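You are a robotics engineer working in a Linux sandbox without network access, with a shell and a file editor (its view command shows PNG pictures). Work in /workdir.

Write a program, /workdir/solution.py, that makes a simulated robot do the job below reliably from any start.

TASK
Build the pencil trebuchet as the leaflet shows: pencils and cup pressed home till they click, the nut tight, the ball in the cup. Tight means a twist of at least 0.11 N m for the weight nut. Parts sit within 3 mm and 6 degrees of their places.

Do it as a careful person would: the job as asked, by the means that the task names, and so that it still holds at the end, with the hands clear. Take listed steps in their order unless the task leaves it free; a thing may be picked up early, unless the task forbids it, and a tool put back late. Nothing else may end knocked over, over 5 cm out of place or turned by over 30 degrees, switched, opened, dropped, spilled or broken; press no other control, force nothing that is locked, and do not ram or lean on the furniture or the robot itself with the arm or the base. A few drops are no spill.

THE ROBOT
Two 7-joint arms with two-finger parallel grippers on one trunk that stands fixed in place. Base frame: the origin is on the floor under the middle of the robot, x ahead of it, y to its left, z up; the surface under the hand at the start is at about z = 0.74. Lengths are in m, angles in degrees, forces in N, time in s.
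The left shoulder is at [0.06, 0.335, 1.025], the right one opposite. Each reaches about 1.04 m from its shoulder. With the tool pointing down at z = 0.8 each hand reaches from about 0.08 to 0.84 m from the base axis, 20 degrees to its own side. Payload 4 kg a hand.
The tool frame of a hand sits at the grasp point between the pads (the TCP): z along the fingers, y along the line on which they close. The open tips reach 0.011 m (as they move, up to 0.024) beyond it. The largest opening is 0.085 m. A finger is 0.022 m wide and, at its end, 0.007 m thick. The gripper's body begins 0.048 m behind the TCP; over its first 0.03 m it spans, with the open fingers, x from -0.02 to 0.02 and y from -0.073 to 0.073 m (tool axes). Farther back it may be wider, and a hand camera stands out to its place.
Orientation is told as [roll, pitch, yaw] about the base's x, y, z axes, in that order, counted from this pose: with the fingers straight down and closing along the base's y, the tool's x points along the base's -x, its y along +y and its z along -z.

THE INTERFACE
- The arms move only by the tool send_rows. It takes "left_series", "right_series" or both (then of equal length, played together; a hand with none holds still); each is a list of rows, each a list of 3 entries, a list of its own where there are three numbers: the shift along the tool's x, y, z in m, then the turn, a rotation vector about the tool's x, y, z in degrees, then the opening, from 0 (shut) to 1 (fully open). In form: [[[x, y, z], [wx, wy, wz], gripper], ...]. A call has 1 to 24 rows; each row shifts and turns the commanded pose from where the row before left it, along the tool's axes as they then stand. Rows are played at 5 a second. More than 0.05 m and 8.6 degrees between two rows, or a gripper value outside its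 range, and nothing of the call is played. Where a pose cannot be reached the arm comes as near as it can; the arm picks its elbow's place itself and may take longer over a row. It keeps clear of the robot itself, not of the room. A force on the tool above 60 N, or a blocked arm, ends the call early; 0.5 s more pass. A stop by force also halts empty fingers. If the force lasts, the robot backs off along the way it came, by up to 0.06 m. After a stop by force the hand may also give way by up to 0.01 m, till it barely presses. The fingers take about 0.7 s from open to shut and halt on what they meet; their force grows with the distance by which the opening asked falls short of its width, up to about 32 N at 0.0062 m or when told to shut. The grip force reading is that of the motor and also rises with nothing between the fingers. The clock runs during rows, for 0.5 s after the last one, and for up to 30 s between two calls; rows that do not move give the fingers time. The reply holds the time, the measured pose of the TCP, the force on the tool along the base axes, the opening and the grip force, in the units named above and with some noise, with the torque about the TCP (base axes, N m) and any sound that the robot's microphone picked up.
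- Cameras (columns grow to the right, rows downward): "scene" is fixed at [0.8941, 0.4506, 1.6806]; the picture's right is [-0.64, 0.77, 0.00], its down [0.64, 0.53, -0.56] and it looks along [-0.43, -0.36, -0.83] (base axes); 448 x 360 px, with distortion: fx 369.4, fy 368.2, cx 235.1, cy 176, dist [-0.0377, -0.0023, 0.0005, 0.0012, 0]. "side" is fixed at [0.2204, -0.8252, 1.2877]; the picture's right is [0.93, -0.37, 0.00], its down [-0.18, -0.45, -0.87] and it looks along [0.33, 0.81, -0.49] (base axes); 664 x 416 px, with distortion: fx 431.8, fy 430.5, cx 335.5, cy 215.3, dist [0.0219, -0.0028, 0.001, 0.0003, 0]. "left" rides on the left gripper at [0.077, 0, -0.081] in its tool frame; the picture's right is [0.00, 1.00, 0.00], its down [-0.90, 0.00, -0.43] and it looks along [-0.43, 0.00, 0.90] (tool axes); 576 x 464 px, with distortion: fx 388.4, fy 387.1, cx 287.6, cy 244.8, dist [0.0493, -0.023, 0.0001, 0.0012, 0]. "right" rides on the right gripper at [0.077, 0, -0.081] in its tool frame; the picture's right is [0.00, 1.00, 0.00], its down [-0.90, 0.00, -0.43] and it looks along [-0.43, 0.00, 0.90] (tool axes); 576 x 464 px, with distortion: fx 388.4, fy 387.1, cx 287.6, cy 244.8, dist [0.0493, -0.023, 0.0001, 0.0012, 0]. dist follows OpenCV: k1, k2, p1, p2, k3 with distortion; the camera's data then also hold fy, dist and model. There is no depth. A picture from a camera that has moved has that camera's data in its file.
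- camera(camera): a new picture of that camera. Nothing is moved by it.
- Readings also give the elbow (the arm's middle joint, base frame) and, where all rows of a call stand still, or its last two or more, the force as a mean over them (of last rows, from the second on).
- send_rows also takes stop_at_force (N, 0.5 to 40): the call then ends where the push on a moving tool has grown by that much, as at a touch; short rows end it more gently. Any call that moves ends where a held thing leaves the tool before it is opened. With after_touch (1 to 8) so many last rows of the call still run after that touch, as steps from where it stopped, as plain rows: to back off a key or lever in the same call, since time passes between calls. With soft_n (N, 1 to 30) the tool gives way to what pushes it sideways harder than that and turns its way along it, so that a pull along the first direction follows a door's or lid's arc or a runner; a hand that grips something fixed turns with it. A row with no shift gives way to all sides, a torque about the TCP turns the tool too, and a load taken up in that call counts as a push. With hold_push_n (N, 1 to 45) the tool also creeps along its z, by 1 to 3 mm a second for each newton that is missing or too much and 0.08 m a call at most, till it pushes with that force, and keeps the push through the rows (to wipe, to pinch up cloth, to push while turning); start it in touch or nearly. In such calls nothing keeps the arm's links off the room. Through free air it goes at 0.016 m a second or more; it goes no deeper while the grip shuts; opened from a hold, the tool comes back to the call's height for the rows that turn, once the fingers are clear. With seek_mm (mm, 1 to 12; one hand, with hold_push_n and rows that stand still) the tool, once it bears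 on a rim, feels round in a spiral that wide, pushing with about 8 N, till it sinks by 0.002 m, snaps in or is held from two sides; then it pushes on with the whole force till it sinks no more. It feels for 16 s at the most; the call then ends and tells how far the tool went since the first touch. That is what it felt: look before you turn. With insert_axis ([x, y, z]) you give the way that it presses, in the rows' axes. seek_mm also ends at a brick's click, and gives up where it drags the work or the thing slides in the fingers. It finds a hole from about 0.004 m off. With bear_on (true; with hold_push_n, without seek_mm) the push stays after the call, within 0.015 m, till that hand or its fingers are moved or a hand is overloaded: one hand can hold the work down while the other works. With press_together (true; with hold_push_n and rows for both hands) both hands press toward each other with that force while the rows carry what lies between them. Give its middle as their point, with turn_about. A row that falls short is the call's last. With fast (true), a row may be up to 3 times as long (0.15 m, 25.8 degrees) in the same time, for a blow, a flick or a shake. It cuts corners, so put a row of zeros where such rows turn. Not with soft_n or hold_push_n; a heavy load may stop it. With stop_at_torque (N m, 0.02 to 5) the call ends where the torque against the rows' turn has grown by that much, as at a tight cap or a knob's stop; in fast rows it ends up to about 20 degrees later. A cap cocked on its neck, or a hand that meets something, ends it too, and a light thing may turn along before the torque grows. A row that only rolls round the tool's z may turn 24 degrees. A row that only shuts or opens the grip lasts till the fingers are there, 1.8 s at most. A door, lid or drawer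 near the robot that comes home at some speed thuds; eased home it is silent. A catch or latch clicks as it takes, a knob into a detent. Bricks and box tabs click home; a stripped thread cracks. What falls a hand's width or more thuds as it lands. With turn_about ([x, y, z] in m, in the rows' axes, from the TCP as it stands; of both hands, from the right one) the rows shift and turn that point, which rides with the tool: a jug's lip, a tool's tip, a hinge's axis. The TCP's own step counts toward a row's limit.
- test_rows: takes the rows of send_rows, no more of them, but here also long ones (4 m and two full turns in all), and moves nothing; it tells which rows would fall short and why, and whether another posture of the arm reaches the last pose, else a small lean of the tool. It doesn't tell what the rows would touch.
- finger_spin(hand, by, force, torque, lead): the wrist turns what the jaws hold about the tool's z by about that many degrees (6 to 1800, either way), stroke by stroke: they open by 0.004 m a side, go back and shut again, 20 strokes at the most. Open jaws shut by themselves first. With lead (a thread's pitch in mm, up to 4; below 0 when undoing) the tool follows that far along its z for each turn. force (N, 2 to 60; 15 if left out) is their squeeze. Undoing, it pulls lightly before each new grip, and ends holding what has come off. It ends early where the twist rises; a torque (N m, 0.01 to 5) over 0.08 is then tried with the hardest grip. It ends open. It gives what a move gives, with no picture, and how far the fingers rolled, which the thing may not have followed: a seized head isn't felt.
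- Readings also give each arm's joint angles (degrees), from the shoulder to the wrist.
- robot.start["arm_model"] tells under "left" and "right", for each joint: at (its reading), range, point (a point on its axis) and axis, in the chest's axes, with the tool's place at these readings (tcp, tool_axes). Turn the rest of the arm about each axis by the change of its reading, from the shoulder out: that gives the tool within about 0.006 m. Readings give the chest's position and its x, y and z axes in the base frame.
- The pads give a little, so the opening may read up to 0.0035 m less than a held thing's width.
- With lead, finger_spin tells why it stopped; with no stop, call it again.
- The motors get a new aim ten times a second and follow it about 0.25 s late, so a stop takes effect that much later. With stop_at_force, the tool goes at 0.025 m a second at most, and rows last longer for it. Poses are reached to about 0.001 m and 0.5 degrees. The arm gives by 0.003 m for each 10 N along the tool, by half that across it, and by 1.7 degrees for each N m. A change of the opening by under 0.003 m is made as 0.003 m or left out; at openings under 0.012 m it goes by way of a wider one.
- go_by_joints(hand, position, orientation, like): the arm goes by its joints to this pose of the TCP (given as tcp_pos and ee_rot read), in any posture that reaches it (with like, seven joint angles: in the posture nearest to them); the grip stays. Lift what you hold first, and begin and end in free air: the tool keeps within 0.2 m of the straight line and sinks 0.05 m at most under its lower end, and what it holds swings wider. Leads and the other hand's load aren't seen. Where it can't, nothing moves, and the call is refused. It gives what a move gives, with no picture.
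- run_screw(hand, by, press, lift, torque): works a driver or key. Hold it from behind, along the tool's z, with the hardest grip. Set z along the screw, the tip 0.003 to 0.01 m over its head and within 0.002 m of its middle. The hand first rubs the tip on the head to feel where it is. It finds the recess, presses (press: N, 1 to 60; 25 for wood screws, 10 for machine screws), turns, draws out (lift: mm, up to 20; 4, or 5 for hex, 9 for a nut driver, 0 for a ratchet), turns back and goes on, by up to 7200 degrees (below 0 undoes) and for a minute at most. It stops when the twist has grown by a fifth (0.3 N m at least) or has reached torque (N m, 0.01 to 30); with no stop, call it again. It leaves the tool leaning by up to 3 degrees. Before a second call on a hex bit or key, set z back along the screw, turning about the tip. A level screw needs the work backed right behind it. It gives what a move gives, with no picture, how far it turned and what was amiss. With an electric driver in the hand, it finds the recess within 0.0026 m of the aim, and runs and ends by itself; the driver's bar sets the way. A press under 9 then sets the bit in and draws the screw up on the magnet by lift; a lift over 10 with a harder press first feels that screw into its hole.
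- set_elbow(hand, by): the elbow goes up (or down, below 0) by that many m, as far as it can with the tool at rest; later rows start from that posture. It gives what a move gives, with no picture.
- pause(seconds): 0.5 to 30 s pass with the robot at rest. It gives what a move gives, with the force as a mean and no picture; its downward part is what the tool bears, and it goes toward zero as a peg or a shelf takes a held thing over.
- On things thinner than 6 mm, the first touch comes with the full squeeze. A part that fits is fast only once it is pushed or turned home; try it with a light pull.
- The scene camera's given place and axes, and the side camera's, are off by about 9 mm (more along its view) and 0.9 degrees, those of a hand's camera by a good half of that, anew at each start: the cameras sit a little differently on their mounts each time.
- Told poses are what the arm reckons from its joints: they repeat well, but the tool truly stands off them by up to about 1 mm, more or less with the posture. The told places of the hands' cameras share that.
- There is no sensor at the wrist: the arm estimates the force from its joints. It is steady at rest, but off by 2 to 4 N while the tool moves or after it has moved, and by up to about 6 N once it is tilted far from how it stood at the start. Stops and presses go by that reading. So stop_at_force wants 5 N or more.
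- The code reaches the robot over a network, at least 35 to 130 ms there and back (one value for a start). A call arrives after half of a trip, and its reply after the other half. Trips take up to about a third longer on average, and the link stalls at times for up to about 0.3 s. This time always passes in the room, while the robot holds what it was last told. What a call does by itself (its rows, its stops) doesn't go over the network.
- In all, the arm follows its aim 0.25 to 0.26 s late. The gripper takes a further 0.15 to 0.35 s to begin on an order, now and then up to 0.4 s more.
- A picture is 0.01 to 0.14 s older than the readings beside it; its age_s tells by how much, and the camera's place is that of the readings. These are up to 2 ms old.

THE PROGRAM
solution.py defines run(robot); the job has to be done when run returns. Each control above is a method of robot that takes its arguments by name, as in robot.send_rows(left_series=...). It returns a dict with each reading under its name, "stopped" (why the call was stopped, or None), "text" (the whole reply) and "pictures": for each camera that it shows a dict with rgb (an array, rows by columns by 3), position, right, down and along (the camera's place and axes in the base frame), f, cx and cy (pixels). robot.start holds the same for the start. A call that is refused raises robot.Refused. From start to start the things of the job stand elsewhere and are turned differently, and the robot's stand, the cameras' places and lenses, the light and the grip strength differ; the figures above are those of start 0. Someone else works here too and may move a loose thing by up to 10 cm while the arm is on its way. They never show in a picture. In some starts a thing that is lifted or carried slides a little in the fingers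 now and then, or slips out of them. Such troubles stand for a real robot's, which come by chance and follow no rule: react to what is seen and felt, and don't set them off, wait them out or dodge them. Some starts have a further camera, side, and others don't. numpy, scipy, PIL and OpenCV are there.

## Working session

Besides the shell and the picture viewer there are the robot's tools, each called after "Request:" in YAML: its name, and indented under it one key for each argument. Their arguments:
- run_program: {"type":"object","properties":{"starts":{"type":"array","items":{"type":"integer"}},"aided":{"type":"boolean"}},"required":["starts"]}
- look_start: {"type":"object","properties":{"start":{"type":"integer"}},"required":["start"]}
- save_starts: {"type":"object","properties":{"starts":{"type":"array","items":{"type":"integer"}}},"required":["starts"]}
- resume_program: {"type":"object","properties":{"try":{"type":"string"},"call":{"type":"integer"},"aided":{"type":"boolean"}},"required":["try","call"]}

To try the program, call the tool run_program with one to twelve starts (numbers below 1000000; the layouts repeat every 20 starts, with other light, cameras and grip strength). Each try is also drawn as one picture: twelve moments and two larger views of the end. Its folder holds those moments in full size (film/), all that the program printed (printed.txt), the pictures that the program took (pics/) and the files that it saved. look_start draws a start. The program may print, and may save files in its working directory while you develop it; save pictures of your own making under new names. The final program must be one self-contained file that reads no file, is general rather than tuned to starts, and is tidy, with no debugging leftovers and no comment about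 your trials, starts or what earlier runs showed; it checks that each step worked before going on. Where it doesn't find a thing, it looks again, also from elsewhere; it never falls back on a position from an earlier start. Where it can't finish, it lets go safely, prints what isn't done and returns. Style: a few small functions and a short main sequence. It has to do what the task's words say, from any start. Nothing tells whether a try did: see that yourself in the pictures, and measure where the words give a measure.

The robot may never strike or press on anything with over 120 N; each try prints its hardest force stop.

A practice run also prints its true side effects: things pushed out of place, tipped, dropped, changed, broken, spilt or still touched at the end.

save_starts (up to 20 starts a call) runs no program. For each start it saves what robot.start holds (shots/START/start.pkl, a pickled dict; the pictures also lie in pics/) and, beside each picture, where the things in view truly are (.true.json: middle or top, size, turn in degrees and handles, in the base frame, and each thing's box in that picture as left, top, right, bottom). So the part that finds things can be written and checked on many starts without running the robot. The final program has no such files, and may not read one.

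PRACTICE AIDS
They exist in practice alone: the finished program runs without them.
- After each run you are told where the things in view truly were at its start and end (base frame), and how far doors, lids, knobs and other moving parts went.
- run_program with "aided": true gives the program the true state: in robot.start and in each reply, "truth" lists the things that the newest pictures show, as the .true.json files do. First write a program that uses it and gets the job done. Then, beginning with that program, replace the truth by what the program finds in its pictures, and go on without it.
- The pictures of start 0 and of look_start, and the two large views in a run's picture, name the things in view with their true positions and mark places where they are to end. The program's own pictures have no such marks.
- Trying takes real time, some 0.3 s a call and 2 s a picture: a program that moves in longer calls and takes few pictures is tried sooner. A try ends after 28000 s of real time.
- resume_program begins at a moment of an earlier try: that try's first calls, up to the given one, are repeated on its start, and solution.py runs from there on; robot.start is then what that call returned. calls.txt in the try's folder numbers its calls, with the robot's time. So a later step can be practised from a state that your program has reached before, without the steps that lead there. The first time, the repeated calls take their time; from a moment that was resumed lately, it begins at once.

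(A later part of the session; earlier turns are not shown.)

Request:
run_program:
  starts: [80000,80102,80204,80305,80406,80510,80612,80714,80817,80903,81009,81119]

```text
start 80000: the program ran to its end; ended at 1674 s after 959 calls; force stops 0; side effects: none; picture: runs/066_start80000/film.png
truly, at the start (base frame, m): trebuchet base middle [0.521, 0.041, 0.751], turned -89.0 degrees; pencil grip middle [0.389, 0.226, 0.766], turned -56.0 degrees; pencil grip middle [0.34, 0.142, 0.757], turned 161.0 degrees; pencil grip middle [0.316, 0.202, 0.757], turned 176.0 degrees; pencil grip middle [0.48, 0.437, 0.757], turned 170.0 degrees; cross brace middle [0.488, 0.328, 0.762], turned 0.0 degrees; bearing block middle [0.652, 0.129, 0.759], turned 4.0 degrees; cross brace middle [0.433, 0.328, 0.762], turned 0.0 degrees; bearing block middle [0.398, -0.06, 0.759], turned 68.0 degrees; red prop middle [0.61, -0.323, 0.835], turned -90.0 degrees; throwing arm middle [0.496, -0.193, 0.79], turned 0.0 degrees; steel weight middle [0.403, -0.407, 0.744], turned 69.0 degrees; steel weight middle [0.615, -0.155, 0.753], turned 89.0 degrees; steel weight middle [0.329, -0.051, 0.744], turned -77.0 degrees; cork ball middle [0.41, 0.063, 0.751], turned 79.0 degrees; green pencil middle [0.615, 0.376, 0.838], turned -90.0 degrees
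truly, at the end (base frame, m): trebuchet base middle [0.521, 0.041, 0.751], turned -89.0 degrees; pencil grip middle [0.563, 0.065, 0.779], turned -21.0 degrees; pencil grip middle [0.479, 0.016, 0.779], turned -167.0 degrees; pencil grip middle [0.564, 0.018, 0.779], turned -152.0 degrees; pencil grip middle [0.479, 0.064, 0.779], turned 118.0 degrees; cross brace middle [0.522, 0.017, 0.801], turned 91.0 degrees; bearing block middle [0.564, 0.042, 0.923], turned -89.0 degrees; cross brace middle [0.521, 0.065, 0.801], turned 91.0 degrees; bearing block middle [0.479, 0.041, 0.923], turned 91.0 degrees; red prop middle [0.523, -0.029, 0.841], turned -60.0 degrees; throwing arm middle [0.522, 0.075, 0.956], turned -89.0 degrees; steel weight middle [0.523, -0.029, 0.964], turned 110.0 degrees; steel weight middle [0.523, -0.028, 0.946], turned 104.0 degrees; steel weight middle [0.523, -0.028, 0.955], turned -69.0 degrees; cork ball middle [0.522, 0.19, 0.955], turned 78.0 degrees; green pencil middle [0.564, 0.018, 0.834], turned -119.0 degrees
The trebuchet is built.

start 80102: the program ran to its end; ended at 1896 s after 1099 calls; force stops 0; side effects: none; picture: runs/066_start80102/film.png
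truly, at the start (base frame, m): trebuchet base middle [0.415, 0.022, 0.751], turned -90.0 degrees; pencil grip middle [0.565, 0.296, 0.757], turned 90.0 degrees; pencil grip middle [0.528, 0.123, 0.757], turned -48.0 degrees; pencil grip middle [0.517, 0.003, 0.757], turned -30.0 degrees; pencil grip middle [0.595, 0.379, 0.757], turned 33.0 degrees; cross brace middle [0.388, 0.328, 0.762], turned 0.0 degrees; bearing block middle [0.44, 0.441, 0.749], turned 10.0 degrees; cross brace middle [0.333, 0.328, 0.762], turned 0.0 degrees; bearing block middle [0.254, 0.232, 0.768], turned -49.0 degrees; red prop middle [0.502, -0.304, 0.835], turned -88.0 degrees; throwing arm middle [0.384, -0.178, 0.79], turned 2.0 degrees; steel weight middle [0.308, -0.07, 0.744], turned 83.0 degrees; steel weight middle [0.547, -0.217, 0.75], turned 131.0 degrees; steel weight middle [0.254, -0.426, 0.744], turned -45.0 degrees; cork ball middle [0.233, -0.02, 0.751], turned 115.0 degrees; green pencil middle [0.515, 0.376, 0.838], turned -90.0 degrees
truly, at the end (base frame, m): trebuchet base middle [0.415, 0.022, 0.751], turned -90.0 degrees; pencil grip middle [0.456, -0.002, 0.779], turned 18.0 degrees; pencil grip middle [0.372, 0.045, 0.779], turned -63.0 degrees; pencil grip middle [0.373, -0.002, 0.779], turned -42.0 degrees; pencil grip middle [0.456, 0.046, 0.779], turned -48.0 degrees; cross brace middle [0.414, -0.002, 0.801], turned 90.0 degrees; bearing block middle [0.373, 0.022, 0.923], turned -90.0 degrees; cross brace middle [0.415, 0.046, 0.801], turned 90.0 degrees; bearing block middle [0.457, 0.022, 0.923], turned -90.0 degrees; red prop middle [0.415, -0.048, 0.841], turned -46.0 degrees; throwing arm middle [0.415, 0.056, 0.955], turned -90.0 degrees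; steel weight middle [0.416, -0.047, 0.946], turned 92.0 degrees; steel weight middle [0.416, -0.047, 0.955], turned 155.0 degrees; steel weight middle [0.416, -0.047, 0.964], turned 27.0 degrees; cork ball middle [0.417, 0.172, 0.955], turned 160.0 degrees; green pencil middle [0.373, -0.002, 0.834], turned -135.0 degrees
While trying to fit the pencil: a part slipped in the fingers.
The trebuchet is built.

start 80204: the program ran to its end; ended at 1713 s after 1008 calls; force stops 0; side effects: none; picture: runs/066_start80204/film.png
truly, at the start (base frame, m): trebuchet base middle [0.415, 0.072, 0.751], turned -90.0 degrees; pencil grip middle [0.263, 0.361, 0.766], turned -115.0 degrees; pencil grip middle [0.247, 0.44, 0.766], turned 102.0 degrees; pencil grip middle [0.255, 0.055, 0.757], turned -110.0 degrees; pencil grip middle [0.652, 0.439, 0.757], turned 163.0 degrees; cross brace middle [0.37, 0.377, 0.762], turned 2.0 degrees; bearing block middle [0.235, 0.218, 0.766], turned 82.0 degrees; cross brace middle [0.315, 0.375, 0.762], turned 2.0 degrees; bearing block middle [0.31, 0.158, 0.759], turned -75.0 degrees; red prop middle [0.51, -0.273, 0.835], turned -90.0 degrees; throwing arm middle [0.396, -0.143, 0.79], turned 0.0 degrees; steel weight middle [0.482, -0.1, 0.753], turned 41.0 degrees; steel weight middle [0.444, -0.237, 0.753], turned 76.0 degrees; steel weight middle [0.39, -0.382, 0.744], turned -37.0 degrees; cork ball middle [0.217, -0.017, 0.751], turned -154.0 degrees; green pencil middle [0.494, 0.43, 0.838], turned -88.0 degrees
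truly, at the end (base frame, m): trebuchet base middle [0.415, 0.072, 0.751], turned -90.0 degrees; pencil grip middle [0.457, 0.048, 0.779], turned -161.0 degrees; pencil grip middle [0.373, 0.049, 0.779], turned 35.0 degrees; pencil grip middle [0.374, 0.097, 0.779], turned -152.0 degrees; pencil grip middle [0.458, 0.096, 0.779], turned 104.0 degrees; cross brace middle [0.415, 0.048, 0.801], turned 90.0 degrees; bearing block middle [0.373, 0.073, 0.923], turned 90.0 degrees; cross brace middle [0.415, 0.096, 0.801], turned -90.0 degrees; bearing block middle [0.457, 0.073, 0.923], turned -90.0 degrees; red prop middle [0.416, 0.003, 0.841], turned -60.0 degrees; throwing arm middle [0.416, 0.107, 0.955], turned -90.0 degrees; steel weight middle [0.416, 0.002, 0.946], turned 45.0 degrees; steel weight middle [0.415, 0.002, 0.955], turned 102.0 degrees; steel weight middle [0.416, 0.003, 0.964], turned 10.0 degrees; cork ball middle [0.415, 0.22, 0.955], turned -101.0 degrees; green pencil middle [0.457, 0.048, 0.834], turned -135.0 degrees
The trebuchet is built.

start 80305: the program ran to its end; ended at 1803 s after 1089 calls; force stops 0; side effects: none; picture: runs/066_start80305/film.png
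truly, at the start (base frame, m): trebuchet base middle [0.419, 0.064, 0.751], turned -92.0 degrees; pencil grip middle [0.59, 0.306, 0.757], turned 148.0 degrees; pencil grip middle [0.495, 0.219, 0.757], turned 152.0 degrees; pencil grip middle [0.262, 0.179, 0.757], turned -9.0 degrees; pencil grip middle [0.556, 0.031, 0.757], turned -131.0 degrees; cross brace middle [0.388, 0.378, 0.762], turned 0.0 degrees; bearing block middle [0.292, 0.107, 0.759], turned -106.0 degrees; cross brace middle [0.333, 0.378, 0.762], turned 0.0 degrees; bearing block middle [0.281, -0.042, 0.759], turned 8.0 degrees; red prop middle [0.51, -0.273, 0.835], turned -90.0 degrees; throwing arm middle [0.396, -0.143, 0.79], turned 0.0 degrees; steel weight middle [0.309, -0.104, 0.753], turned -13.0 degrees; steel weight middle [0.662, -0.226, 0.744], turned 93.0 degrees; steel weight middle [0.488, -0.221, 0.753], turned -31.0 degrees; cork ball middle [0.403, -0.403, 0.751], turned -169.0 degrees; green pencil middle [0.515, 0.426, 0.838], turned -90.0 degrees
truly, at the end (base frame, m): trebuchet base middle [0.42, 0.064, 0.751], turned -92.0 degrees; pencil grip middle [0.379, 0.09, 0.779], turned 112.0 degrees; pencil grip middle [0.461, 0.039, 0.779], turned 22.0 degrees; pencil grip middle [0.462, 0.087, 0.779], turned -115.0 degrees; cross brace middle [0.419, 0.04, 0.801], turned 87.0 degrees; bearing block middle [0.377, 0.066, 0.923], turned -92.0 degrees; cross brace middle [0.42, 0.088, 0.801], turned 88.0 degrees; bearing block middle [0.462, 0.063, 0.923], turned 88.0 degrees; red prop middle [0.417, -0.006, 0.841], turned -63.0 degrees; throwing arm middle [0.42, 0.099, 0.956], turned -92.0 degrees; steel weight middle [0.417, -0.005, 0.964], turned 1.0 degrees;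 steel weight middle [0.417, -0.005, 0.946], turned 131.0 degrees; steel weight middle [0.417, -0.005, 0.955], turned -6.0 degrees; cork ball middle [0.423, 0.214, 0.955], turned -107.0 degrees; green pencil middle [0.461, 0.039, 0.834], turned -137.0 degrees; green pencil middle [0.377, 0.042, 0.834], turned -137.0 degrees
While trying to find the parts: the views of the base's holes do not agree.
The trebuchet is built.

start 80406: the program ran to its end; ended at 1788 s after 1062 calls; force stops 0; side effects: none; picture: runs/066_start80406/film.png
truly, at the start (base frame, m): trebuchet base middle [0.572, 0.071, 0.751], turned -84.0 degrees; pencil grip middle [0.426, 0.371, 0.766], turned 61.0 degrees; pencil grip middle [0.723, 0.395, 0.757], turned 112.0 degrees; pencil grip middle [0.58, 0.488, 0.748], turned -14.0 degrees; pencil grip middle [0.444, 0.003, 0.757], turned -48.0 degrees; cross brace middle [0.524, 0.384, 0.762], turned -1.0 degrees; bearing block middle [0.421, 0.06, 0.759], turned 2.0 degrees; cross brace middle [0.469, 0.385, 0.762], turned -1.0 degrees; bearing block middle [0.456, 0.157, 0.759], turned 85.0 degrees; red prop middle [0.66, -0.273, 0.835], turned -90.0 degrees; throwing arm middle [0.546, -0.143, 0.79], turned 0.0 degrees; steel weight middle [0.519, -0.112, 0.753], turned 109.0 degrees; steel weight middle [0.8, -0.268, 0.744], turned 80.0 degrees; steel weight middle [0.59, -0.296, 0.753], turned 25.0 degrees; cork ball middle [0.368, -0.155, 0.751], turned -123.0 degrees; green pencil middle [0.651, 0.431, 0.838], turned -91.0 degrees
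truly, at the end (base frame, m): trebuchet base middle [0.572, 0.071, 0.751], turned -84.0 degrees; pencil grip middle [0.528, 0.09, 0.779], turned 48.0 degrees; pencil grip middle [0.533, 0.043, 0.779], turned 70.0 degrees; pencil grip middle [0.617, 0.051, 0.779], turned 101.0 degrees; pencil grip middle [0.612, 0.099, 0.779], turned -53.0 degrees; cross brace middle [0.57, 0.095, 0.801], turned 96.0 degrees; bearing block middle [0.53, 0.067, 0.923], turned -85.0 degrees; cross brace middle [0.575, 0.047, 0.801], turned 96.0 degrees; bearing block middle [0.614, 0.075, 0.923], turned 95.0 degrees; red prop middle [0.58, 0.002, 0.841], turned -68.0 degrees; throwing arm middle [0.569, 0.105, 0.956], turned -85.0 degrees; steel weight middle [0.578, 0.001, 0.955], turned 118.0 degrees; steel weight middle [0.578, 0.001, 0.964], turned 104.0 degrees; steel weight middle [0.578, 0.001, 0.946], turned 57.0 degrees; cork ball middle [0.559, 0.22, 0.955], turned -68.0 degrees; green pencil middle [0.617, 0.051, 0.834], turned -129.0 degrees
While trying to fit the grip: the grip is not where it was.
While trying to fit the weight: a part slipped in the fingers.
The trebuchet is built.

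start 80510: the program ran to its end; ended at 1927 s after 1143 calls; force stops 0; side effects: none; picture: runs/066_start80510/film.png
truly, at the start (base frame, m): trebuchet base middle [0.565, 0.122, 0.751], turned -90.0 degrees; pencil grip middle [0.484, 0.55, 0.757], turned 131.0 degrees; pencil grip middle [0.512, 0.306, 0.766], turned 127.0 degrees; pencil grip middle [0.657, 0.586, 0.757], turned -137.0 degrees; pencil grip middle [0.729, 0.528, 0.757], turned -165.0 degrees; cross brace middle [0.538, 0.428, 0.762], turned 0.0 degrees; bearing block middle [0.59, 0.261, 0.76], turned 1.0 degrees; cross brace middle [0.483, 0.428, 0.762], turned 0.0 degrees; bearing block middle [0.39, 0.102, 0.759], turned 129.0 degrees; red prop middle [0.652, -0.229, 0.835], turned -92.0 degrees; throwing arm middle [0.543, -0.095, 0.79], turned -2.0 degrees; steel weight middle [0.51, -0.145, 0.753], turned 101.0 degrees; steel weight middle [0.684, -0.119, 0.753], turned 87.0 degrees; steel weight middle [0.795, -0.258, 0.744], turned -140.0 degrees; cork ball middle [0.737, -0.243, 0.751], turned -137.0 degrees; green pencil middle [0.665, 0.476, 0.838], turned -90.0 degrees
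truly, at the end (base frame, m): trebuchet base middle [0.565, 0.122, 0.751], turned -90.0 degrees; pencil grip middle [0.523, 0.098, 0.779], turned 61.0 degrees; pencil grip middle [0.523, 0.146, 0.779], turned 152.0 degrees; pencil grip middle [0.607, 0.146, 0.779], turned -126.0 degrees; pencil grip middle [0.607, 0.098, 0.779], turned 149.0 degrees; cross brace middle [0.565, 0.146, 0.801], turned 89.0 degrees; bearing block middle [0.523, 0.123, 0.923], turned 90.0 degrees; cross brace middle [0.566, 0.098, 0.801], turned 90.0 degrees; bearing block middle [0.606, 0.122, 0.923], turned 90.0 degrees; red prop middle [0.566, 0.052, 0.841], turned -60.0 degrees; throwing arm middle [0.565, 0.157, 0.955], turned -90.0 degrees; steel weight middle [0.565, 0.052, 0.946], turned 118.0 degrees; steel weight middle [0.565, 0.053, 0.955], turned 110.0 degrees; steel weight middle [0.565, 0.053, 0.964], turned -113.0 degrees; cork ball middle [0.566, 0.272, 0.955], turned -91.0 degrees; green pencil middle [0.607, 0.098, 0.834], turned -120.0 degrees
While trying to fit the grip: a part slipped in the fingers.
While trying to fit the block: a part slipped in the fingers.
The trebuchet is built.

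start 80612: the program ran to its end; ended at 1608 s after 950 calls; force stops 0; side effects: none; picture: runs/066_start80612/film.png
truly, at the start (base frame, m): trebuchet base middle [0.501, -0.065, 0.751], turned -85.0 degrees; pencil grip middle [0.583, 0.235, 0.766], turned 178.0 degrees; pencil grip middle [0.339, 0.055, 0.757], turned -145.0 degrees; pencil grip middle [0.468, 0.338, 0.757], turned 58.0 degrees; pencil grip middle [0.785, 0.166, 0.757], turned -166.0 degrees; cross brace middle [0.488, 0.228, 0.762], turned 0.0 degrees; bearing block middle [0.532, 0.373, 0.759], turned 124.0 degrees; cross brace middle [0.433, 0.228, 0.762], turned 0.0 degrees; bearing block middle [0.345, -0.021, 0.759], turned 112.0 degrees; red prop middle [0.615, -0.424, 0.835], turned -92.0 degrees; throwing arm middle [0.505, -0.29, 0.79], turned -2.0 degrees; steel weight middle [0.654, -0.3, 0.753], turned 179.0 degrees; steel weight middle [0.627, -0.237, 0.751], turned 139.0 degrees; steel weight middle [0.347, -0.107, 0.744], turned 65.0 degrees; cork ball middle [0.32, -0.464, 0.751], turned -57.0 degrees; green pencil middle [0.615, 0.276, 0.838], turned -90.0 degrees
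truly, at the end (base frame, m): trebuchet base middle [0.501, -0.065, 0.751], turned -85.0 degrees; pencil grip middle [0.458, -0.046, 0.779], turned 128.0 degrees; pencil grip middle [0.541, -0.037, 0.779], turned -126.0 degrees; pencil grip middle [0.462, -0.093, 0.779], turned 13.0 degrees; pencil grip middle [0.546, -0.085, 0.779], turned 151.0 degrees; cross brace middle [0.503, -0.089, 0.801], turned 96.0 degrees; bearing block middle [0.459, -0.069, 0.923], turned 95.0 degrees; cross brace middle [0.499, -0.041, 0.801], turned 95.0 degrees; bearing block middle [0.543, -0.062, 0.923], turned 94.0 degrees; red prop middle [0.508, -0.134, 0.841], turned -56.0 degrees; throwing arm middle [0.498, -0.031, 0.955], turned -85.0 degrees; steel weight middle [0.507, -0.134, 0.946], turned -164.0 degrees; steel weight middle [0.507, -0.134, 0.964], turned 121.0 degrees; steel weight middle [0.507, -0.135, 0.955], turned 58.0 degrees; cork ball middle [0.486, 0.083, 0.955], turned 85.0 degrees; green pencil middle [0.545, -0.085, 0.834], turned -130.0 degrees
The trebuchet is built.

start 80714: the program ran to its end; ended at 1739 s after 1033 calls; force stops 0; side effects: none; picture: runs/066_start80714/film.png
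truly, at the start (base frame, m): trebuchet base middle [0.541, 0.015, 0.751], turned -91.0 degrees; pencil grip middle [0.435, 0.451, 0.757], turned 14.0 degrees; pencil grip middle [0.7, 0.007, 0.757], turned 107.0 degrees; pencil grip middle [0.469, 0.196, 0.766], turned 6.0 degrees; pencil grip middle [0.705, -0.073, 0.757], turned -34.0 degrees; cross brace middle [0.488, 0.328, 0.762], turned 0.0 degrees; bearing block middle [0.557, 0.482, 0.759], turned -106.0 degrees; cross brace middle [0.433, 0.328, 0.762], turned 0.0 degrees; bearing block middle [0.368, 0.112, 0.759], turned -150.0 degrees; red prop middle [0.609, -0.335, 0.835], turned -89.0 degrees; throwing arm middle [0.493, -0.207, 0.79], turned 1.0 degrees; steel weight middle [0.417, -0.32, 0.753], turned -149.0 degrees; steel weight middle [0.692, -0.188, 0.744], turned 71.0 degrees; steel weight middle [0.573, -0.153, 0.753], turned -40.0 degrees; cork ball middle [0.315, -0.278, 0.751], turned -102.0 degrees; green pencil middle [0.615, 0.376, 0.838], turned -90.0 degrees
truly, at the end (base frame, m): trebuchet base middle [0.541, 0.015, 0.751], turned -91.0 degrees; pencil grip middle [0.583, 0.039, 0.779], turned -28.0 degrees; pencil grip middle [0.582, -0.009, 0.779], turned 77.0 degrees; pencil grip middle [0.499, 0.04, 0.779], turned -30.0 degrees; pencil grip middle [0.499, -0.009, 0.779], turned -19.0 degrees; cross brace middle [0.541, -0.009, 0.801], turned 90.0 degrees; bearing block middle [0.583, 0.015, 0.923], turned -90.0 degrees; cross brace middle [0.541, 0.04, 0.801], turned 89.0 degrees; bearing block middle [0.499, 0.015, 0.923], turned -91.0 degrees; red prop middle [0.541, -0.055, 0.841], turned -62.0 degrees; throwing arm middle [0.541, 0.049, 0.956], turned -91.0 degrees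; steel weight middle [0.54, -0.054, 0.964], turned -115.0 degrees; steel weight middle [0.54, -0.054, 0.946], turned 91.0 degrees; steel weight middle [0.54, -0.055, 0.955], turned -64.0 degrees; cork ball middle [0.542, 0.167, 0.955], turned 61.0 degrees; green pencil middle [0.583, -0.009, 0.834], turned -121.0 degrees
The trebuchet is built.

start 80817: the program ran to its end; ended at 1712 s after 950 calls; force stops 0; side effects: none; picture: runs/066_start80817/film.png
truly, at the start (base frame, m): trebuchet base middle [0.415, 0.022, 0.751], turned -90.0 degrees; pencil grip middle [0.255, 0.225, 0.766], turned -103.0 degrees; pencil grip middle [0.243, 0.156, 0.757], turned -38.0 degrees; pencil grip middle [0.517, 0.021, 0.757], turned 74.0 degrees; pencil grip middle [0.451, 0.407, 0.766], turned 54.0 degrees; cross brace middle [0.388, 0.328, 0.762], turned 0.0 degrees; bearing block middle [0.297, 0.079, 0.759], turned -126.0 degrees; cross brace middle [0.333, 0.328, 0.762], turned 0.0 degrees; bearing block middle [0.541, 0.107, 0.759], turned -92.0 degrees; red prop middle [0.51, -0.323, 0.835], turned -90.0 degrees; throwing arm middle [0.396, -0.193, 0.79], turned 0.0 degrees; steel weight middle [0.297, -0.092, 0.744], turned -120.0 degrees; steel weight middle [0.624, -0.347, 0.744], turned 50.0 degrees; steel weight middle [0.331, -0.442, 0.744], turned -105.0 degrees; cork ball middle [0.437, -0.33, 0.76], turned 89.0 degrees; green pencil middle [0.515, 0.376, 0.838], turned -90.0 degrees
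truly, at the end (base frame, m): trebuchet base middle [0.415, 0.022, 0.751], turned -90.0 degrees; pencil grip middle [0.457, -0.002, 0.779], turned -114.0 degrees; pencil grip middle [0.457, 0.047, 0.779], turned -9.0 degrees; pencil grip middle [0.373, -0.002, 0.779], turned 71.0 degrees; pencil grip middle [0.373, 0.046, 0.779], turned -19.0 degrees; cross brace middle [0.416, -0.002, 0.801], turned 90.0 degrees; bearing block middle [0.373, 0.022, 0.923], turned -89.0 degrees; cross brace middle [0.415, 0.047, 0.801], turned 90.0 degrees; bearing block middle [0.458, 0.023, 0.923], turned -90.0 degrees; red prop middle [0.416, -0.048, 0.841], turned -61.0 degrees; throwing arm middle [0.415, 0.057, 0.955], turned -90.0 degrees; steel weight middle [0.416, -0.046, 0.946], turned -110.0 degrees; steel weight middle [0.417, -0.047, 0.955], turned 91.0 degrees; steel weight middle [0.416, -0.047, 0.964], turned -21.0 degrees; cork ball middle [0.415, 0.172, 0.955], turned 150.0 degrees; green pencil middle [0.457, -0.002, 0.834], turned -135.0 degrees
While trying to fit the grip: a part slipped in the fingers.
The trebuchet is built.

start 80903: the program ran to its end; ended at 1870 s after 1091 calls; force stops 0; side effects: none; picture: runs/066_start80903/film.png
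truly, at the start (base frame, m): trebuchet base middle [0.565, -0.028, 0.751], turned -90.0 degrees; pencil grip middle [0.534, 0.344, 0.766], turned 19.0 degrees; pencil grip middle [0.698, 0.305, 0.748], turned -92.0 degrees; pencil grip middle [0.42, 0.403, 0.757], turned -165.0 degrees; pencil grip middle [0.418, 0.136, 0.766], turned -5.0 degrees; cross brace middle [0.516, 0.264, 0.762], turned 3.0 degrees; bearing block middle [0.796, 0.284, 0.759], turned -123.0 degrees; cross brace middle [0.461, 0.261, 0.762], turned 3.0 degrees; bearing block middle [0.437, 0.068, 0.759], turned -165.0 degrees; red prop middle [0.66, -0.373, 0.835], turned -90.0 degrees; throwing arm middle [0.546, -0.243, 0.79], turned 0.0 degrees; steel weight middle [0.741, -0.345, 0.744], turned 180.0 degrees; steel weight middle [0.425, -0.055, 0.744], turned -177.0 degrees; steel weight middle [0.587, -0.294, 0.753], turned -179.0 degrees; cork ball middle [0.792, -0.43, 0.751], turned -144.0 degrees; green pencil middle [0.64, 0.319, 0.838], turned -87.0 degrees
truly, at the end (base frame, m): trebuchet base middle [0.565, -0.028, 0.751], turned -90.0 degrees; pencil grip middle [0.522, -0.004, 0.779], turned -72.0 degrees; pencil grip middle [0.606, -0.052, 0.779], turned 81.0 degrees; pencil grip middle [0.522, -0.052, 0.779], turned 104.0 degrees; pencil grip middle [0.607, -0.004, 0.779], turned 4.0 degrees; cross brace middle [0.565, -0.004, 0.801], turned 90.0 degrees; bearing block middle [0.522, -0.028, 0.923], turned -90.0 degrees; cross brace middle [0.565, -0.052, 0.801], turned 90.0 degrees; bearing block middle [0.607, -0.027, 0.923], turned 90.0 degrees; red prop middle [0.565, -0.098, 0.841], turned -61.0 degrees; throwing arm middle [0.564, 0.007, 0.956], turned -90.0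 degrees; steel weight middle [0.564, -0.097, 0.964], turned -141.0 degrees; steel weight middle [0.564, -0.097, 0.946], turned 177.0 degrees; steel weight middle [0.564, -0.097, 0.955], turned -153.0 degrees; cork ball middle [0.563, 0.121, 0.955], turned -96.0 degrees; green pencil middle [0.607, -0.052, 0.834], turned -120.0 degrees
While trying to fit the weight: a part slipped in the fingers.
The trebuchet is built.

start 81009: the program ran to its end; ended at 1952 s after 1186 calls; force stops 0; side effects: none; picture: runs/066_start81009/film.png
truly, at the start (base frame, m): trebuchet base middle [0.42, -0.067, 0.751], turned -89.0 degrees; pencil grip middle [0.58, 0.206, 0.757], turned -85.0 degrees; pencil grip middle [0.558, 0.058, 0.757], turned 117.0 degrees; pencil grip middle [0.355, 0.354, 0.757], turned 4.0 degrees; cross brace middle [0.388, 0.228, 0.762], turned 0.0 degrees; bearing block middle [0.528, 0.337, 0.759], turned -174.0 degrees; cross brace middle [0.333, 0.228, 0.762], turned 0.0 degrees; bearing block middle [0.254, -0.151, 0.759], turned 99.0 degrees; red prop middle [0.5, -0.418, 0.835], turned -93.0 degrees; throwing arm middle [0.393, -0.282, 0.79], turned -3.0 degrees; steel weight middle [0.57, -0.129, 0.744], turned 8.0 degrees; steel weight middle [0.304, -0.284, 0.753], turned 87.0 degrees; steel weight middle [0.52, -0.534, 0.744], turned 16.0 degrees; cork ball middle [0.445, -0.372, 0.76], turned 7.0 degrees; green pencil middle [0.515, 0.276, 0.838], turned -90.0 degrees; green pencil middle [0.515, 0.224, 0.838], turned -90.0 degrees
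truly, at the end (base frame, m): trebuchet base middle [0.42, -0.067, 0.751], turned -89.0 degrees; pencil grip middle [0.378, -0.091, 0.779], turned 70.0 degrees; pencil grip middle [0.462, -0.09, 0.779], turned -44.0 degrees; pencil grip middle [0.377, -0.044, 0.779], turned 119.0 degrees; pencil grip middle [0.462, -0.042, 0.779], turned -89.0 degrees; cross brace middle [0.42, -0.091, 0.801], turned 91.0 degrees; bearing block middle [0.462, -0.065, 0.923], turned 92.0 degrees; cross brace middle [0.419, -0.043, 0.801], turned 91.0 degrees; bearing block middle [0.377, -0.068, 0.923], turned 92.0 degrees; red prop middle [0.422, -0.137, 0.841], turned -59.0 degrees; throwing arm middle [0.419, -0.033, 0.955], turned -88.0 degrees; steel weight middle [0.422, -0.136, 0.946], turned 14.0 degrees; steel weight middle [0.423, -0.136, 0.955], turned 109.0 degrees; steel weight middle [0.422, -0.136, 0.964], turned 60.0 degrees; cork ball middle [0.415, 0.08, 0.955], turned 53.0 degrees; green pencil middle [0.462, -0.09, 0.834], turned -134.0 degrees
While trying to fit the grip: a part slipped in the fingers.
The trebuchet is built.

start 81119: the program ran to its end; ended at 1962 s after 1190 calls; force stops 0; side effects: none; picture: runs/066_start81119/film.png
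truly, at the start (base frame, m): trebuchet base middle [0.454, 0.023, 0.751], turned -80.0 degrees; pencil grip middle [0.318, 0.383, 0.766], turned 75.0 degrees; pencil grip middle [0.335, 0.32, 0.766], turned 70.0 degrees; pencil grip middle [0.28, 0.127, 0.757], turned 54.0 degrees; pencil grip middle [0.747, 0.281, 0.757], turned 39.0 degrees; cross brace middle [0.438, 0.328, 0.762], turned 0.0 degrees; bearing block middle [0.32, 0.004, 0.759], turned -97.0 degrees; cross brace middle [0.383, 0.328, 0.762], turned 0.0 degrees; bearing block middle [0.486, 0.445, 0.749], turned -175.0 degrees; red prop middle [0.56, -0.323, 0.835], turned -90.0 degrees; throwing arm middle [0.446, -0.193, 0.79], turned 0.0 degrees; steel weight middle [0.294, -0.278, 0.751], turned -139.0 degrees; steel weight middle [0.504, -0.157, 0.753], turned 51.0 degrees; steel weight middle [0.536, -0.457, 0.744], turned -87.0 degrees; cork ball middle [0.639, -0.237, 0.751], turned 25.0 degrees; green pencil middle [0.565, 0.376, 0.838], turned -90.0 degrees
truly, at the end (base frame, m): trebuchet base middle [0.456, 0.022, 0.751], turned -81.0 degrees; pencil grip middle [0.419, -0.008, 0.779], turned 10.0 degrees; pencil grip middle [0.494, 0.052, 0.779], turned 86.0 degrees; pencil grip middle [0.412, 0.039, 0.779], turned 92.0 degrees; pencil grip middle [0.502, 0.004, 0.779], turned 22.0 degrees; cross brace middle [0.46, -0.002, 0.801], turned 99.0 degrees; bearing block middle [0.498, 0.028, 0.923], turned -82.0 degrees; cross brace middle [0.452, 0.046, 0.801], turned 99.0 degrees; bearing block middle [0.415, 0.016, 0.923], turned 98.0 degrees; red prop middle [0.467, -0.047, 0.841], turned -53.0 degrees; throwing arm middle [0.452, 0.056, 0.956], turned -82.0 degrees; steel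 weight middle [0.466, -0.046, 0.964], turned 170.0 degrees; steel weight middle [0.467, -0.046, 0.955], turned 61.0 degrees; steel weight middle [0.467, -0.046, 0.946], turned -40.0 degrees; cork ball middle [0.436, 0.169, 0.955], turned 71.0 degrees; green pencil middle [0.501, 0.005, 0.834], turned -126.0 degrees
While trying to fit the cup: the place for the cup was not to be seen.
The trebuchet is built.
```

```bash
cd /workdir; cmp solution.py dev/final_066.py && echo "solution.py = final build"; cmp solution.py runs/066_start80000/solution.py && echo "same as run 066"; ls runs/066_start80305 runs/066_start80305/film; ls runs/066_start80305/pics | tail -8; head -5 runs/066_start80305/calls.txt | cut -c1-300; grep -n -i -E "click|snap|torque|spin" runs/066_start80305/calls.txt | cut -c1-300 | head -20
```

```text
solution.py = final build
same as run 066
runs/066_start80305:
calls.txt
film
film.png
pics
printed.txt
solution.py

runs/066_start80305/film:
00_0s.png
01_51s.png
02_98s.png
03_155s.png
04_242s.png
05_399s.png
06_615s.png
07_759s.png
08_941s.png
09_1162s.png
10_1486s.png
11_1803s.png
966_right.json
966_right.png
970_right.json
970_right.png
976_right.json
976_right.png
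981_right.json
981_right.png
1 7.2 s go_by_joints
2 15.0 s go_by_joints
3 15.4 s test_rows
4 19.2 s send_rows
5 20.2 s pause
871:871 1338.3 s finger_spin
876:876 1389.6 s finger_spin
879:879 1438.8 s finger_spin
881:881 1486.0 s finger_spin
886:886 1504.4 s finger_spin
891:891 1521.8 s finger_spin
```

View /workdir/runs/066_start80305/film.png

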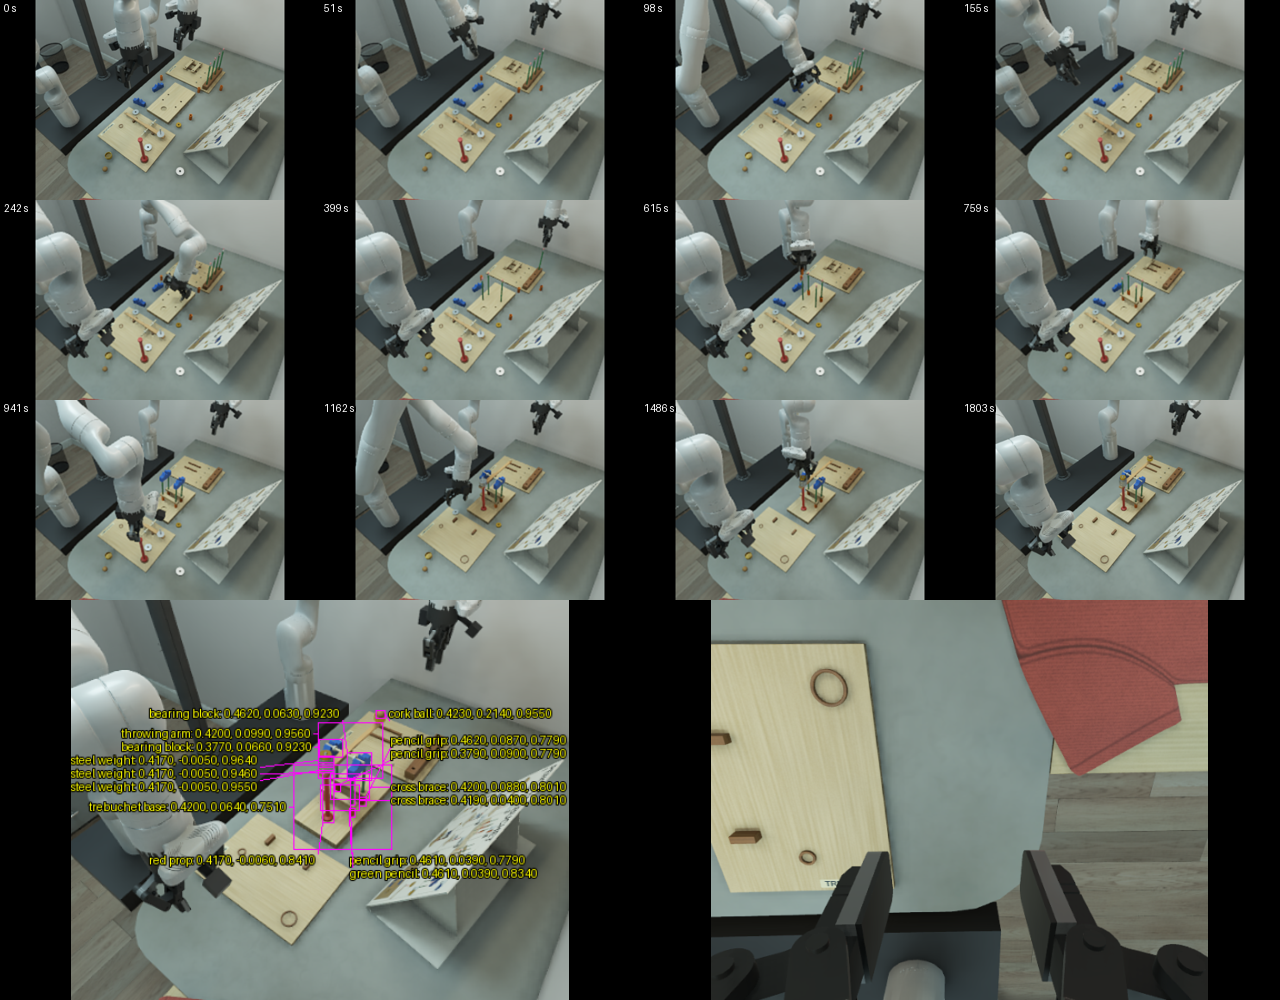

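```bash
cd /workdir/runs; cat > ../dev/last_sheet.py <<'E'
import glob, os, re, sys
from PIL import Image, ImageDraw
def pics(d):
    return sorted(glob.glob(d + '/pics/*.png'), key=lambda p: int(os.path.basename(p).split('_')[0]))
dirs = sorted(glob.glob('/workdir/runs/066_start*'))
W, H = 432, 348
for name, k in (('a', -1), ('b', -2)):
    S = Image.new('RGB', (4 * W, 3 * H))
    for i, d in enumerate(dirs):
        p = pics(d)[k]
        im = Image.open(p).convert('RGB').resize((W, H))
        ImageDraw.Draw(im).text((4, 4), d[-5:] + ' ' + os.path.basename(p), fill=(255, 255, 0))
        S.paste(im, (i % 4 * W, i // 4 * H))
    S.save(f'/tmp/last_{name}.png')
for d in dirs:
    print(d[-5:], [os.path.basename(p) for p in pics(d)[-5:]])
P = pics('/workdir/runs/066_start80305')
print([os.path.basename(p) for p in P])
E
python3 ../dev/last_sheet.py; for d in 066_start*; do echo -n "$d spins: "; grep finger_spin $d/calls.txt | awk '{printf "%s ", $2}'; echo; done
```

```text
80000 ['979_left.png', '991_left.png', '1001_left.png', '1007_right.png', '1021_right.png']
80102 ['1126_right.png', '1134_left.png', '1146_left.png', '1156_left.png', '1162_right.png']
80204 ['1029_left.png', '1039_left.png', '1049_left.png', '1055_right.png', '1069_right.png']
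80305 ['1111_right.png', '1121_right.png', '1125_right.png', '1140_right.png', '1154_right.png']
80406 ['1086_left.png', '1095_left.png', '1105_left.png', '1109_left.png', '1125_left.png']
80510 ['1168_left.png', '1179_left.png', '1189_left.png', '1193_left.png', '1207_left.png']
80612 ['970_right.png', '983_right.png', '993_right.png', '997_right.png', '1012_right.png']
80714 ['1062_right.png', '1067_right.png', '1080_right.png', '1091_right.png', '1095_right.png']
80817 ['983_right.png', '987_right.png', '996_right.png', '1007_right.png', '1011_right.png']
80903 ['1111_right.png', '1122_right.png', '1126_right.png', '1141_right.png', '1156_right.png']
81009 ['1211_right.png', '1225_right.png', '1233_right.png', '1237_right.png', '1251_right.png']
81119 ['1204_right.png', '1214_right.png', '1218_right.png', '1233_right.png', '1247_right.png']
['000_scene.png', '000_left.png', '000_right.png', '000_side.png', '009_left.png', '013_left.png', '018_left.png', '023_left.png', '027_left.png', '032_left.png', '036_left.png', '044_right.png', '048_right.png', '053_right.png', '058_right.png', '062_right.png', '067_right.png', '072_right.png', '078_right.png', '084_right.png', '090_right.png', '096_right.png', '102_right.png', '112_left.png', '117_left.png', '121_left.png', '126_left.png', '130_left.png', '135_left.png', '139_left.png', '146_right.png', '151_right.png', '155_right.png', '159_right.png', '164_right.png', '168_right.png', '173_right.png', '179_right.png', '184_right.png', '190_right.png', '195_right.png', '201_right.png', '209_left.png', '214_left.png', '220_left.png', '224_left.png', '229_left.png', '235_left.png', '240_left.png', '249_left.png', '266_left.png', '270_left.png', '280_left.png', '297_left.png', '301_left.png', '314_left.png', '333_left.png', '338_left.png',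 '350_left.png', '370_left.png', '376_left.png', '380_left.png', '386_left.png', '393_left.png', '403_left.png', '414_left.png', '420_right.png', '424_right.png', '431_right.png', '437_left.png', '448_left.png', '458_left.png', '464_left.png', '469_left.png', '473_left.png', '477_left.png', '490_left.png', '500_left.png', '506_left.png', '513_left.png', '519_left.png', '527_right.png', '540_right.png', '547_right.png', '554_left.png', '565_left.png', '576_left.png', '581_left.png', '592_left.png', '603_left.png', '611_right.png', '616_right.png', '622_right.png', '629_left.png', '641_left.png', '652_left.png', '657_left.png', '661_left.png', '667_left.png', '674_right.png', '683_right.png', '694_right.png', '699_right.png', '710_right.png', '721_right.png', '728_left.png', '741_left.png', '751_left.png', '758_right.png', '762_right.png', '767_right.png', '774_right.png', '786_right.png', '797_right.png', '802_right.png', '806_right.png', '812_right.png', '818_right.png', '830_right.png', '841_right.png', '846_right.png', '851_right.png', '858_right.png', '865_left.png', '876_left.png', '887_left.png', '894_right.png', '898_right.png', '904_right.png', '911_left.png', '920_left.png', '960_left.png', '966_right.png', '970_right.png', '976_right.png', '981_right.png', '1005_right.png', '1009_right.png', '1015_right.png', '1022_left.png', '1033_left.png', '1043_right.png', '1058_left.png', '1076_left.png', '1084_right.png', '1088_right.png', '1093_right.png', '1097_right.png', '1111_right.png', '1121_right.png', '1125_right.png', '1140_right.png', '1154_right.png']
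066_start80000 spins: 1219.7 1270.5 1318.0 1369.5 1388.1 1406.3 
066_start80102 spins: 1449.6 1497.6 1549.9 1598.6 1616.7 1634.6 
066_start80204 spins: 1270.5 1323.4 1376.7 1429.4 1446.4 1460.2 
066_start80305 spins: 1338.3 1389.6 1438.8 1486.0 1504.4 1521.8 
066_start80406 spins: 1335.3 1387.4 1435.9 1483.1 1497.1 1511.0 
066_start80510 spins: 1471.6 1524.2 1574.9 1622.1 1635.9 1649.0 
066_start80612 spins: 1175.5 1227.3 1279.1 1327.9 1351.7 1366.4 
066_start80714 spins: 1297.0 1345.2 1397.4 1447.6 1476.8 1494.0 
066_start80817 spins: 1275.5 1327.2 1381.1 1434.0 1453.8 1471.6 
066_start80903 spins: 1378.5 1425.8 1472.8 1521.9 1536.0 1559.2 
066_start81009 spins: 1572.6 1624.6 1676.6 1726.2 1745.0 1761.1 
066_start81119 spins: 1456.4 1505.8 1558.0 1607.0 1633.0 1650.4 
```

View /tmp/last_a.png

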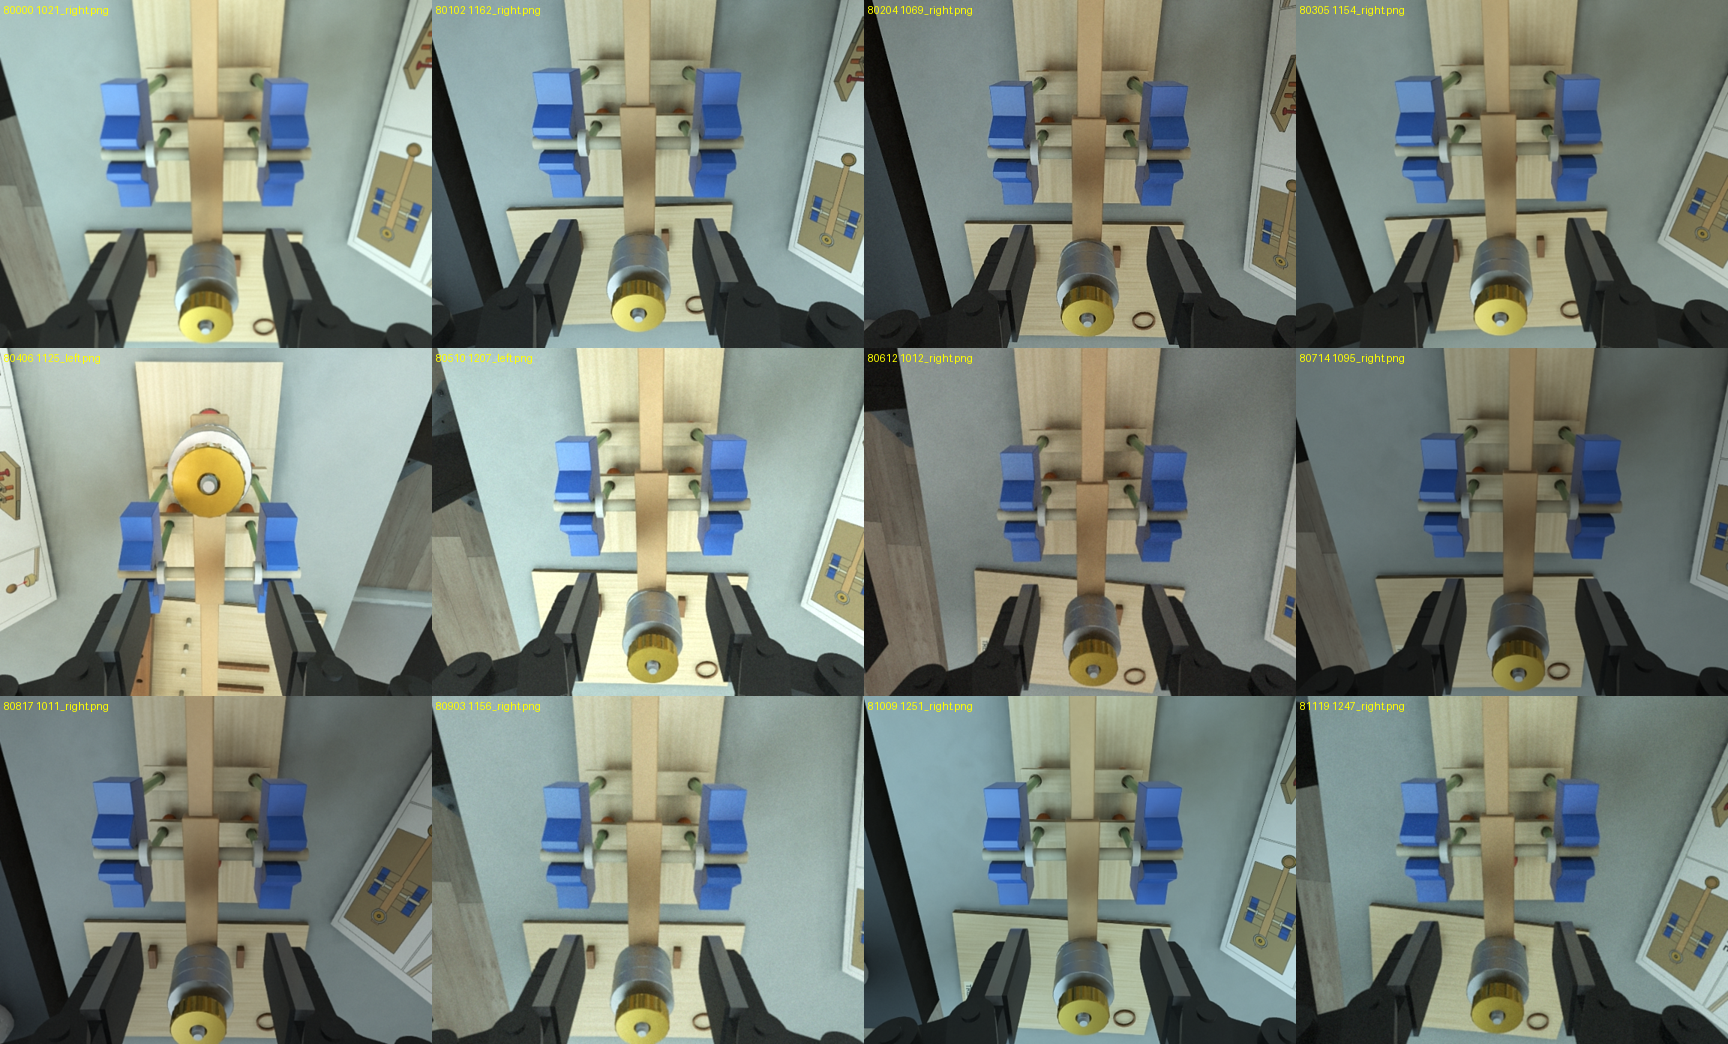

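```bash
cd /workdir/runs; python3 - <<'E'
from PIL import Image, ImageDraw
import numpy as np
from scipy.optimize import least_squares
d='066_start80305/pics/'
S=Image.new('RGB',(576*3,464))
for i,n in enumerate(['565_left','576_left','1125_right']):
    S.paste(Image.open(d+n+'.png').convert('RGB'),(576*i,0))
S.save('/tmp/g.png')
# true end xy (mm): base, yaw, grips, braces, blocks, prop, arm, weights, ball
R={
80000:((521,41),-89,[(563,65),(479,16),(564,18),(479,64)],[(522,17),(521,65)],[(564,42),(479,41)],(523,-29),(522,75),[(523,-29),(523,-28),(523,-28)],(522,190)),
80102:((415,22),-90,[(456,-2),(372,45),(373,-2),(456,46)],[(414,-2),(415,46)],[(373,22),(457,22)],(415,-48),(415,56),[(416,-47)]*3,(417,172)),
80204:((415,72),-90,[(457,48),(373,49),(374,97),(458,96)],[(415,48),(415,96)],[(373,73),(457,73)],(416,3),(416,107),[(416,2),(415,2),(416,3)],(415,220)),
80305:((420,64),-92,[(379,90),(461,39),(462,87)],[(419,40),(420,88)],[(377,66),(462,63)],(417,-6),(420,99),[(417,-5)]*3,(423,214)),
80406:((572,71),-84,[(528,90),(533,43),(617,51),(612,99)],[(570,95),(575,47)],[(530,67),(614,75)],(580,2),(569,105),[(578,1)]*3,(559,220)),
80510:((565,122),-90,[(523,98),(523,146),(607,146),(607,98)],[(565,146),(566,98)],[(523,123),(606,122)],(566,52),(565,157),[(565,52),(565,53),(565,53)],(566,272)),
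80612:((501,-65),-85,[(458,-46),(541,-37),(462,-93),(546,-85)],[(503,-89),(499,-41)],[(459,-69),(543,-62)],(508,-134),(498,-31),[(507,-134),(507,-134),(507,-135)],(486,83)),
80714:((541,15),-91,[(583,39),(582,-9),(499,40),(499,-9)],[(541,-9),(541,40)],[(583,15),(499,15)],(541,-55),(541,49),[(540,-54),(540,-54),(540,-55)],(542,167)),
80817:((415,22),-90,[(457,-2),(457,47),(373,-2),(373,46)],[(416,-2),(415,47)],[(373,22),(458,23)],(416,-48),(415,57),[(416,-46),(417,-47),(416,-47)],(415,172)),
80903:((565,-28),-90,[(522,-4),(606,-52),(522,-52),(607,-4)],[(565,-4),(565,-52)],[(522,-28),(607,-27)],(565,-98),(564,7),[(564,-97)]*3,(563,121)),
81009:((420,-67),-89,[(378,-91),(462,-90),(377,-44),(462,-42)],[(420,-91),(419,-43)],[(462,-65),(377,-68)],(422,-137),(419,-33),[(422,-136),(423,-136),(422,-136)],(415,80)),
81119:((456,22),-81,[(419,-8),(494,52),(412,39),(502,4)],[(460,-2),(452,46)],[(498,28),(415,16)],(467,-47),(452,56),[(466,-46),(467,-46),(467,-46)],(436,169))}
N=dict(grip=[(x,y) for x in(24,-24) for y in(42,-42)],brace=[(24,0),(-24,0)],block=[(0,42),(0,-42)],prop=[(70,0)],arm=[(-34.2,0)],weight=[(70,0)],ball=[(-149.5,0)])
for s,(b,yaw,g,br,bl,p,a,w,ball) in R.items():
    def off(q,kind,P):
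        c,n=np.cos(np.radians(q[2])),np.sin(np.radians(q[2]))
        L=(np.array(P,float)-q[:2])@np.array([[c,-n],[n,c]])
        return np.array([min((l-np.array(k) for k in N[kind]),key=np.linalg.norm) for l in L])
    q=least_squares(lambda q:np.r_[off(q,'grip',g).ravel(),off(q,'prop',[p]).ravel(),2*(q[:2]-b),q[2]-yaw],[*b,yaw]).x
    print(s,' '.join(f"{k} {np.linalg.norm(off(q,k,P),axis=1).max():.1f}" for k,P in dict(grip=g,brace=br,block=bl,prop=[p],arm=[a],weight=w,ball=[ball]).items()))
E
```

```text
80000 grip 0.7 brace 0.4 block 0.9 prop 0.5 arm 1.5 weight 1.2 ball 3.7
80102 grip 0.8 brace 0.8 block 0.5 prop 0.1 arm 0.6 weight 1.5 ball 3.2
80204 grip 0.7 brace 0.6 block 1.0 prop 1.2 arm 0.7 weight 1.2 ball 2.1
80305 grip 0.7 brace 0.7 block 0.9 prop 0.4 arm 1.2 weight 0.8 ball 2.2
80406 grip 0.6 brace 0.3 block 0.7 prop 0.8 arm 0.3 weight 1.7 ball 2.4
80510 grip 0.2 brace 0.8 block 1.2 prop 0.7 arm 0.8 weight 1.1 ball 1.5
80612 grip 1.1 brace 0.7 block 1.0 prop 0.7 arm 0.1 weight 1.3 ball 1.2
80714 grip 0.8 brace 0.9 block 0.4 prop 0.5 arm 0.4 weight 1.0 ball 2.4
80817 grip 0.6 brace 0.9 block 1.1 prop 0.5 arm 0.7 weight 2.0 ball 0.9
80903 grip 0.7 brace 0.3 block 1.1 prop 0.3 arm 1.0 weight 1.2 ball 1.7
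81009 grip 0.8 brace 0.5 block 1.1 prop 0.7 arm 0.4 weight 1.9 ball 3.2
81119 grip 0.8 brace 0.8 block 0.5 prop 0.3 arm 0.9 weight 1.6 ball 2.5
```

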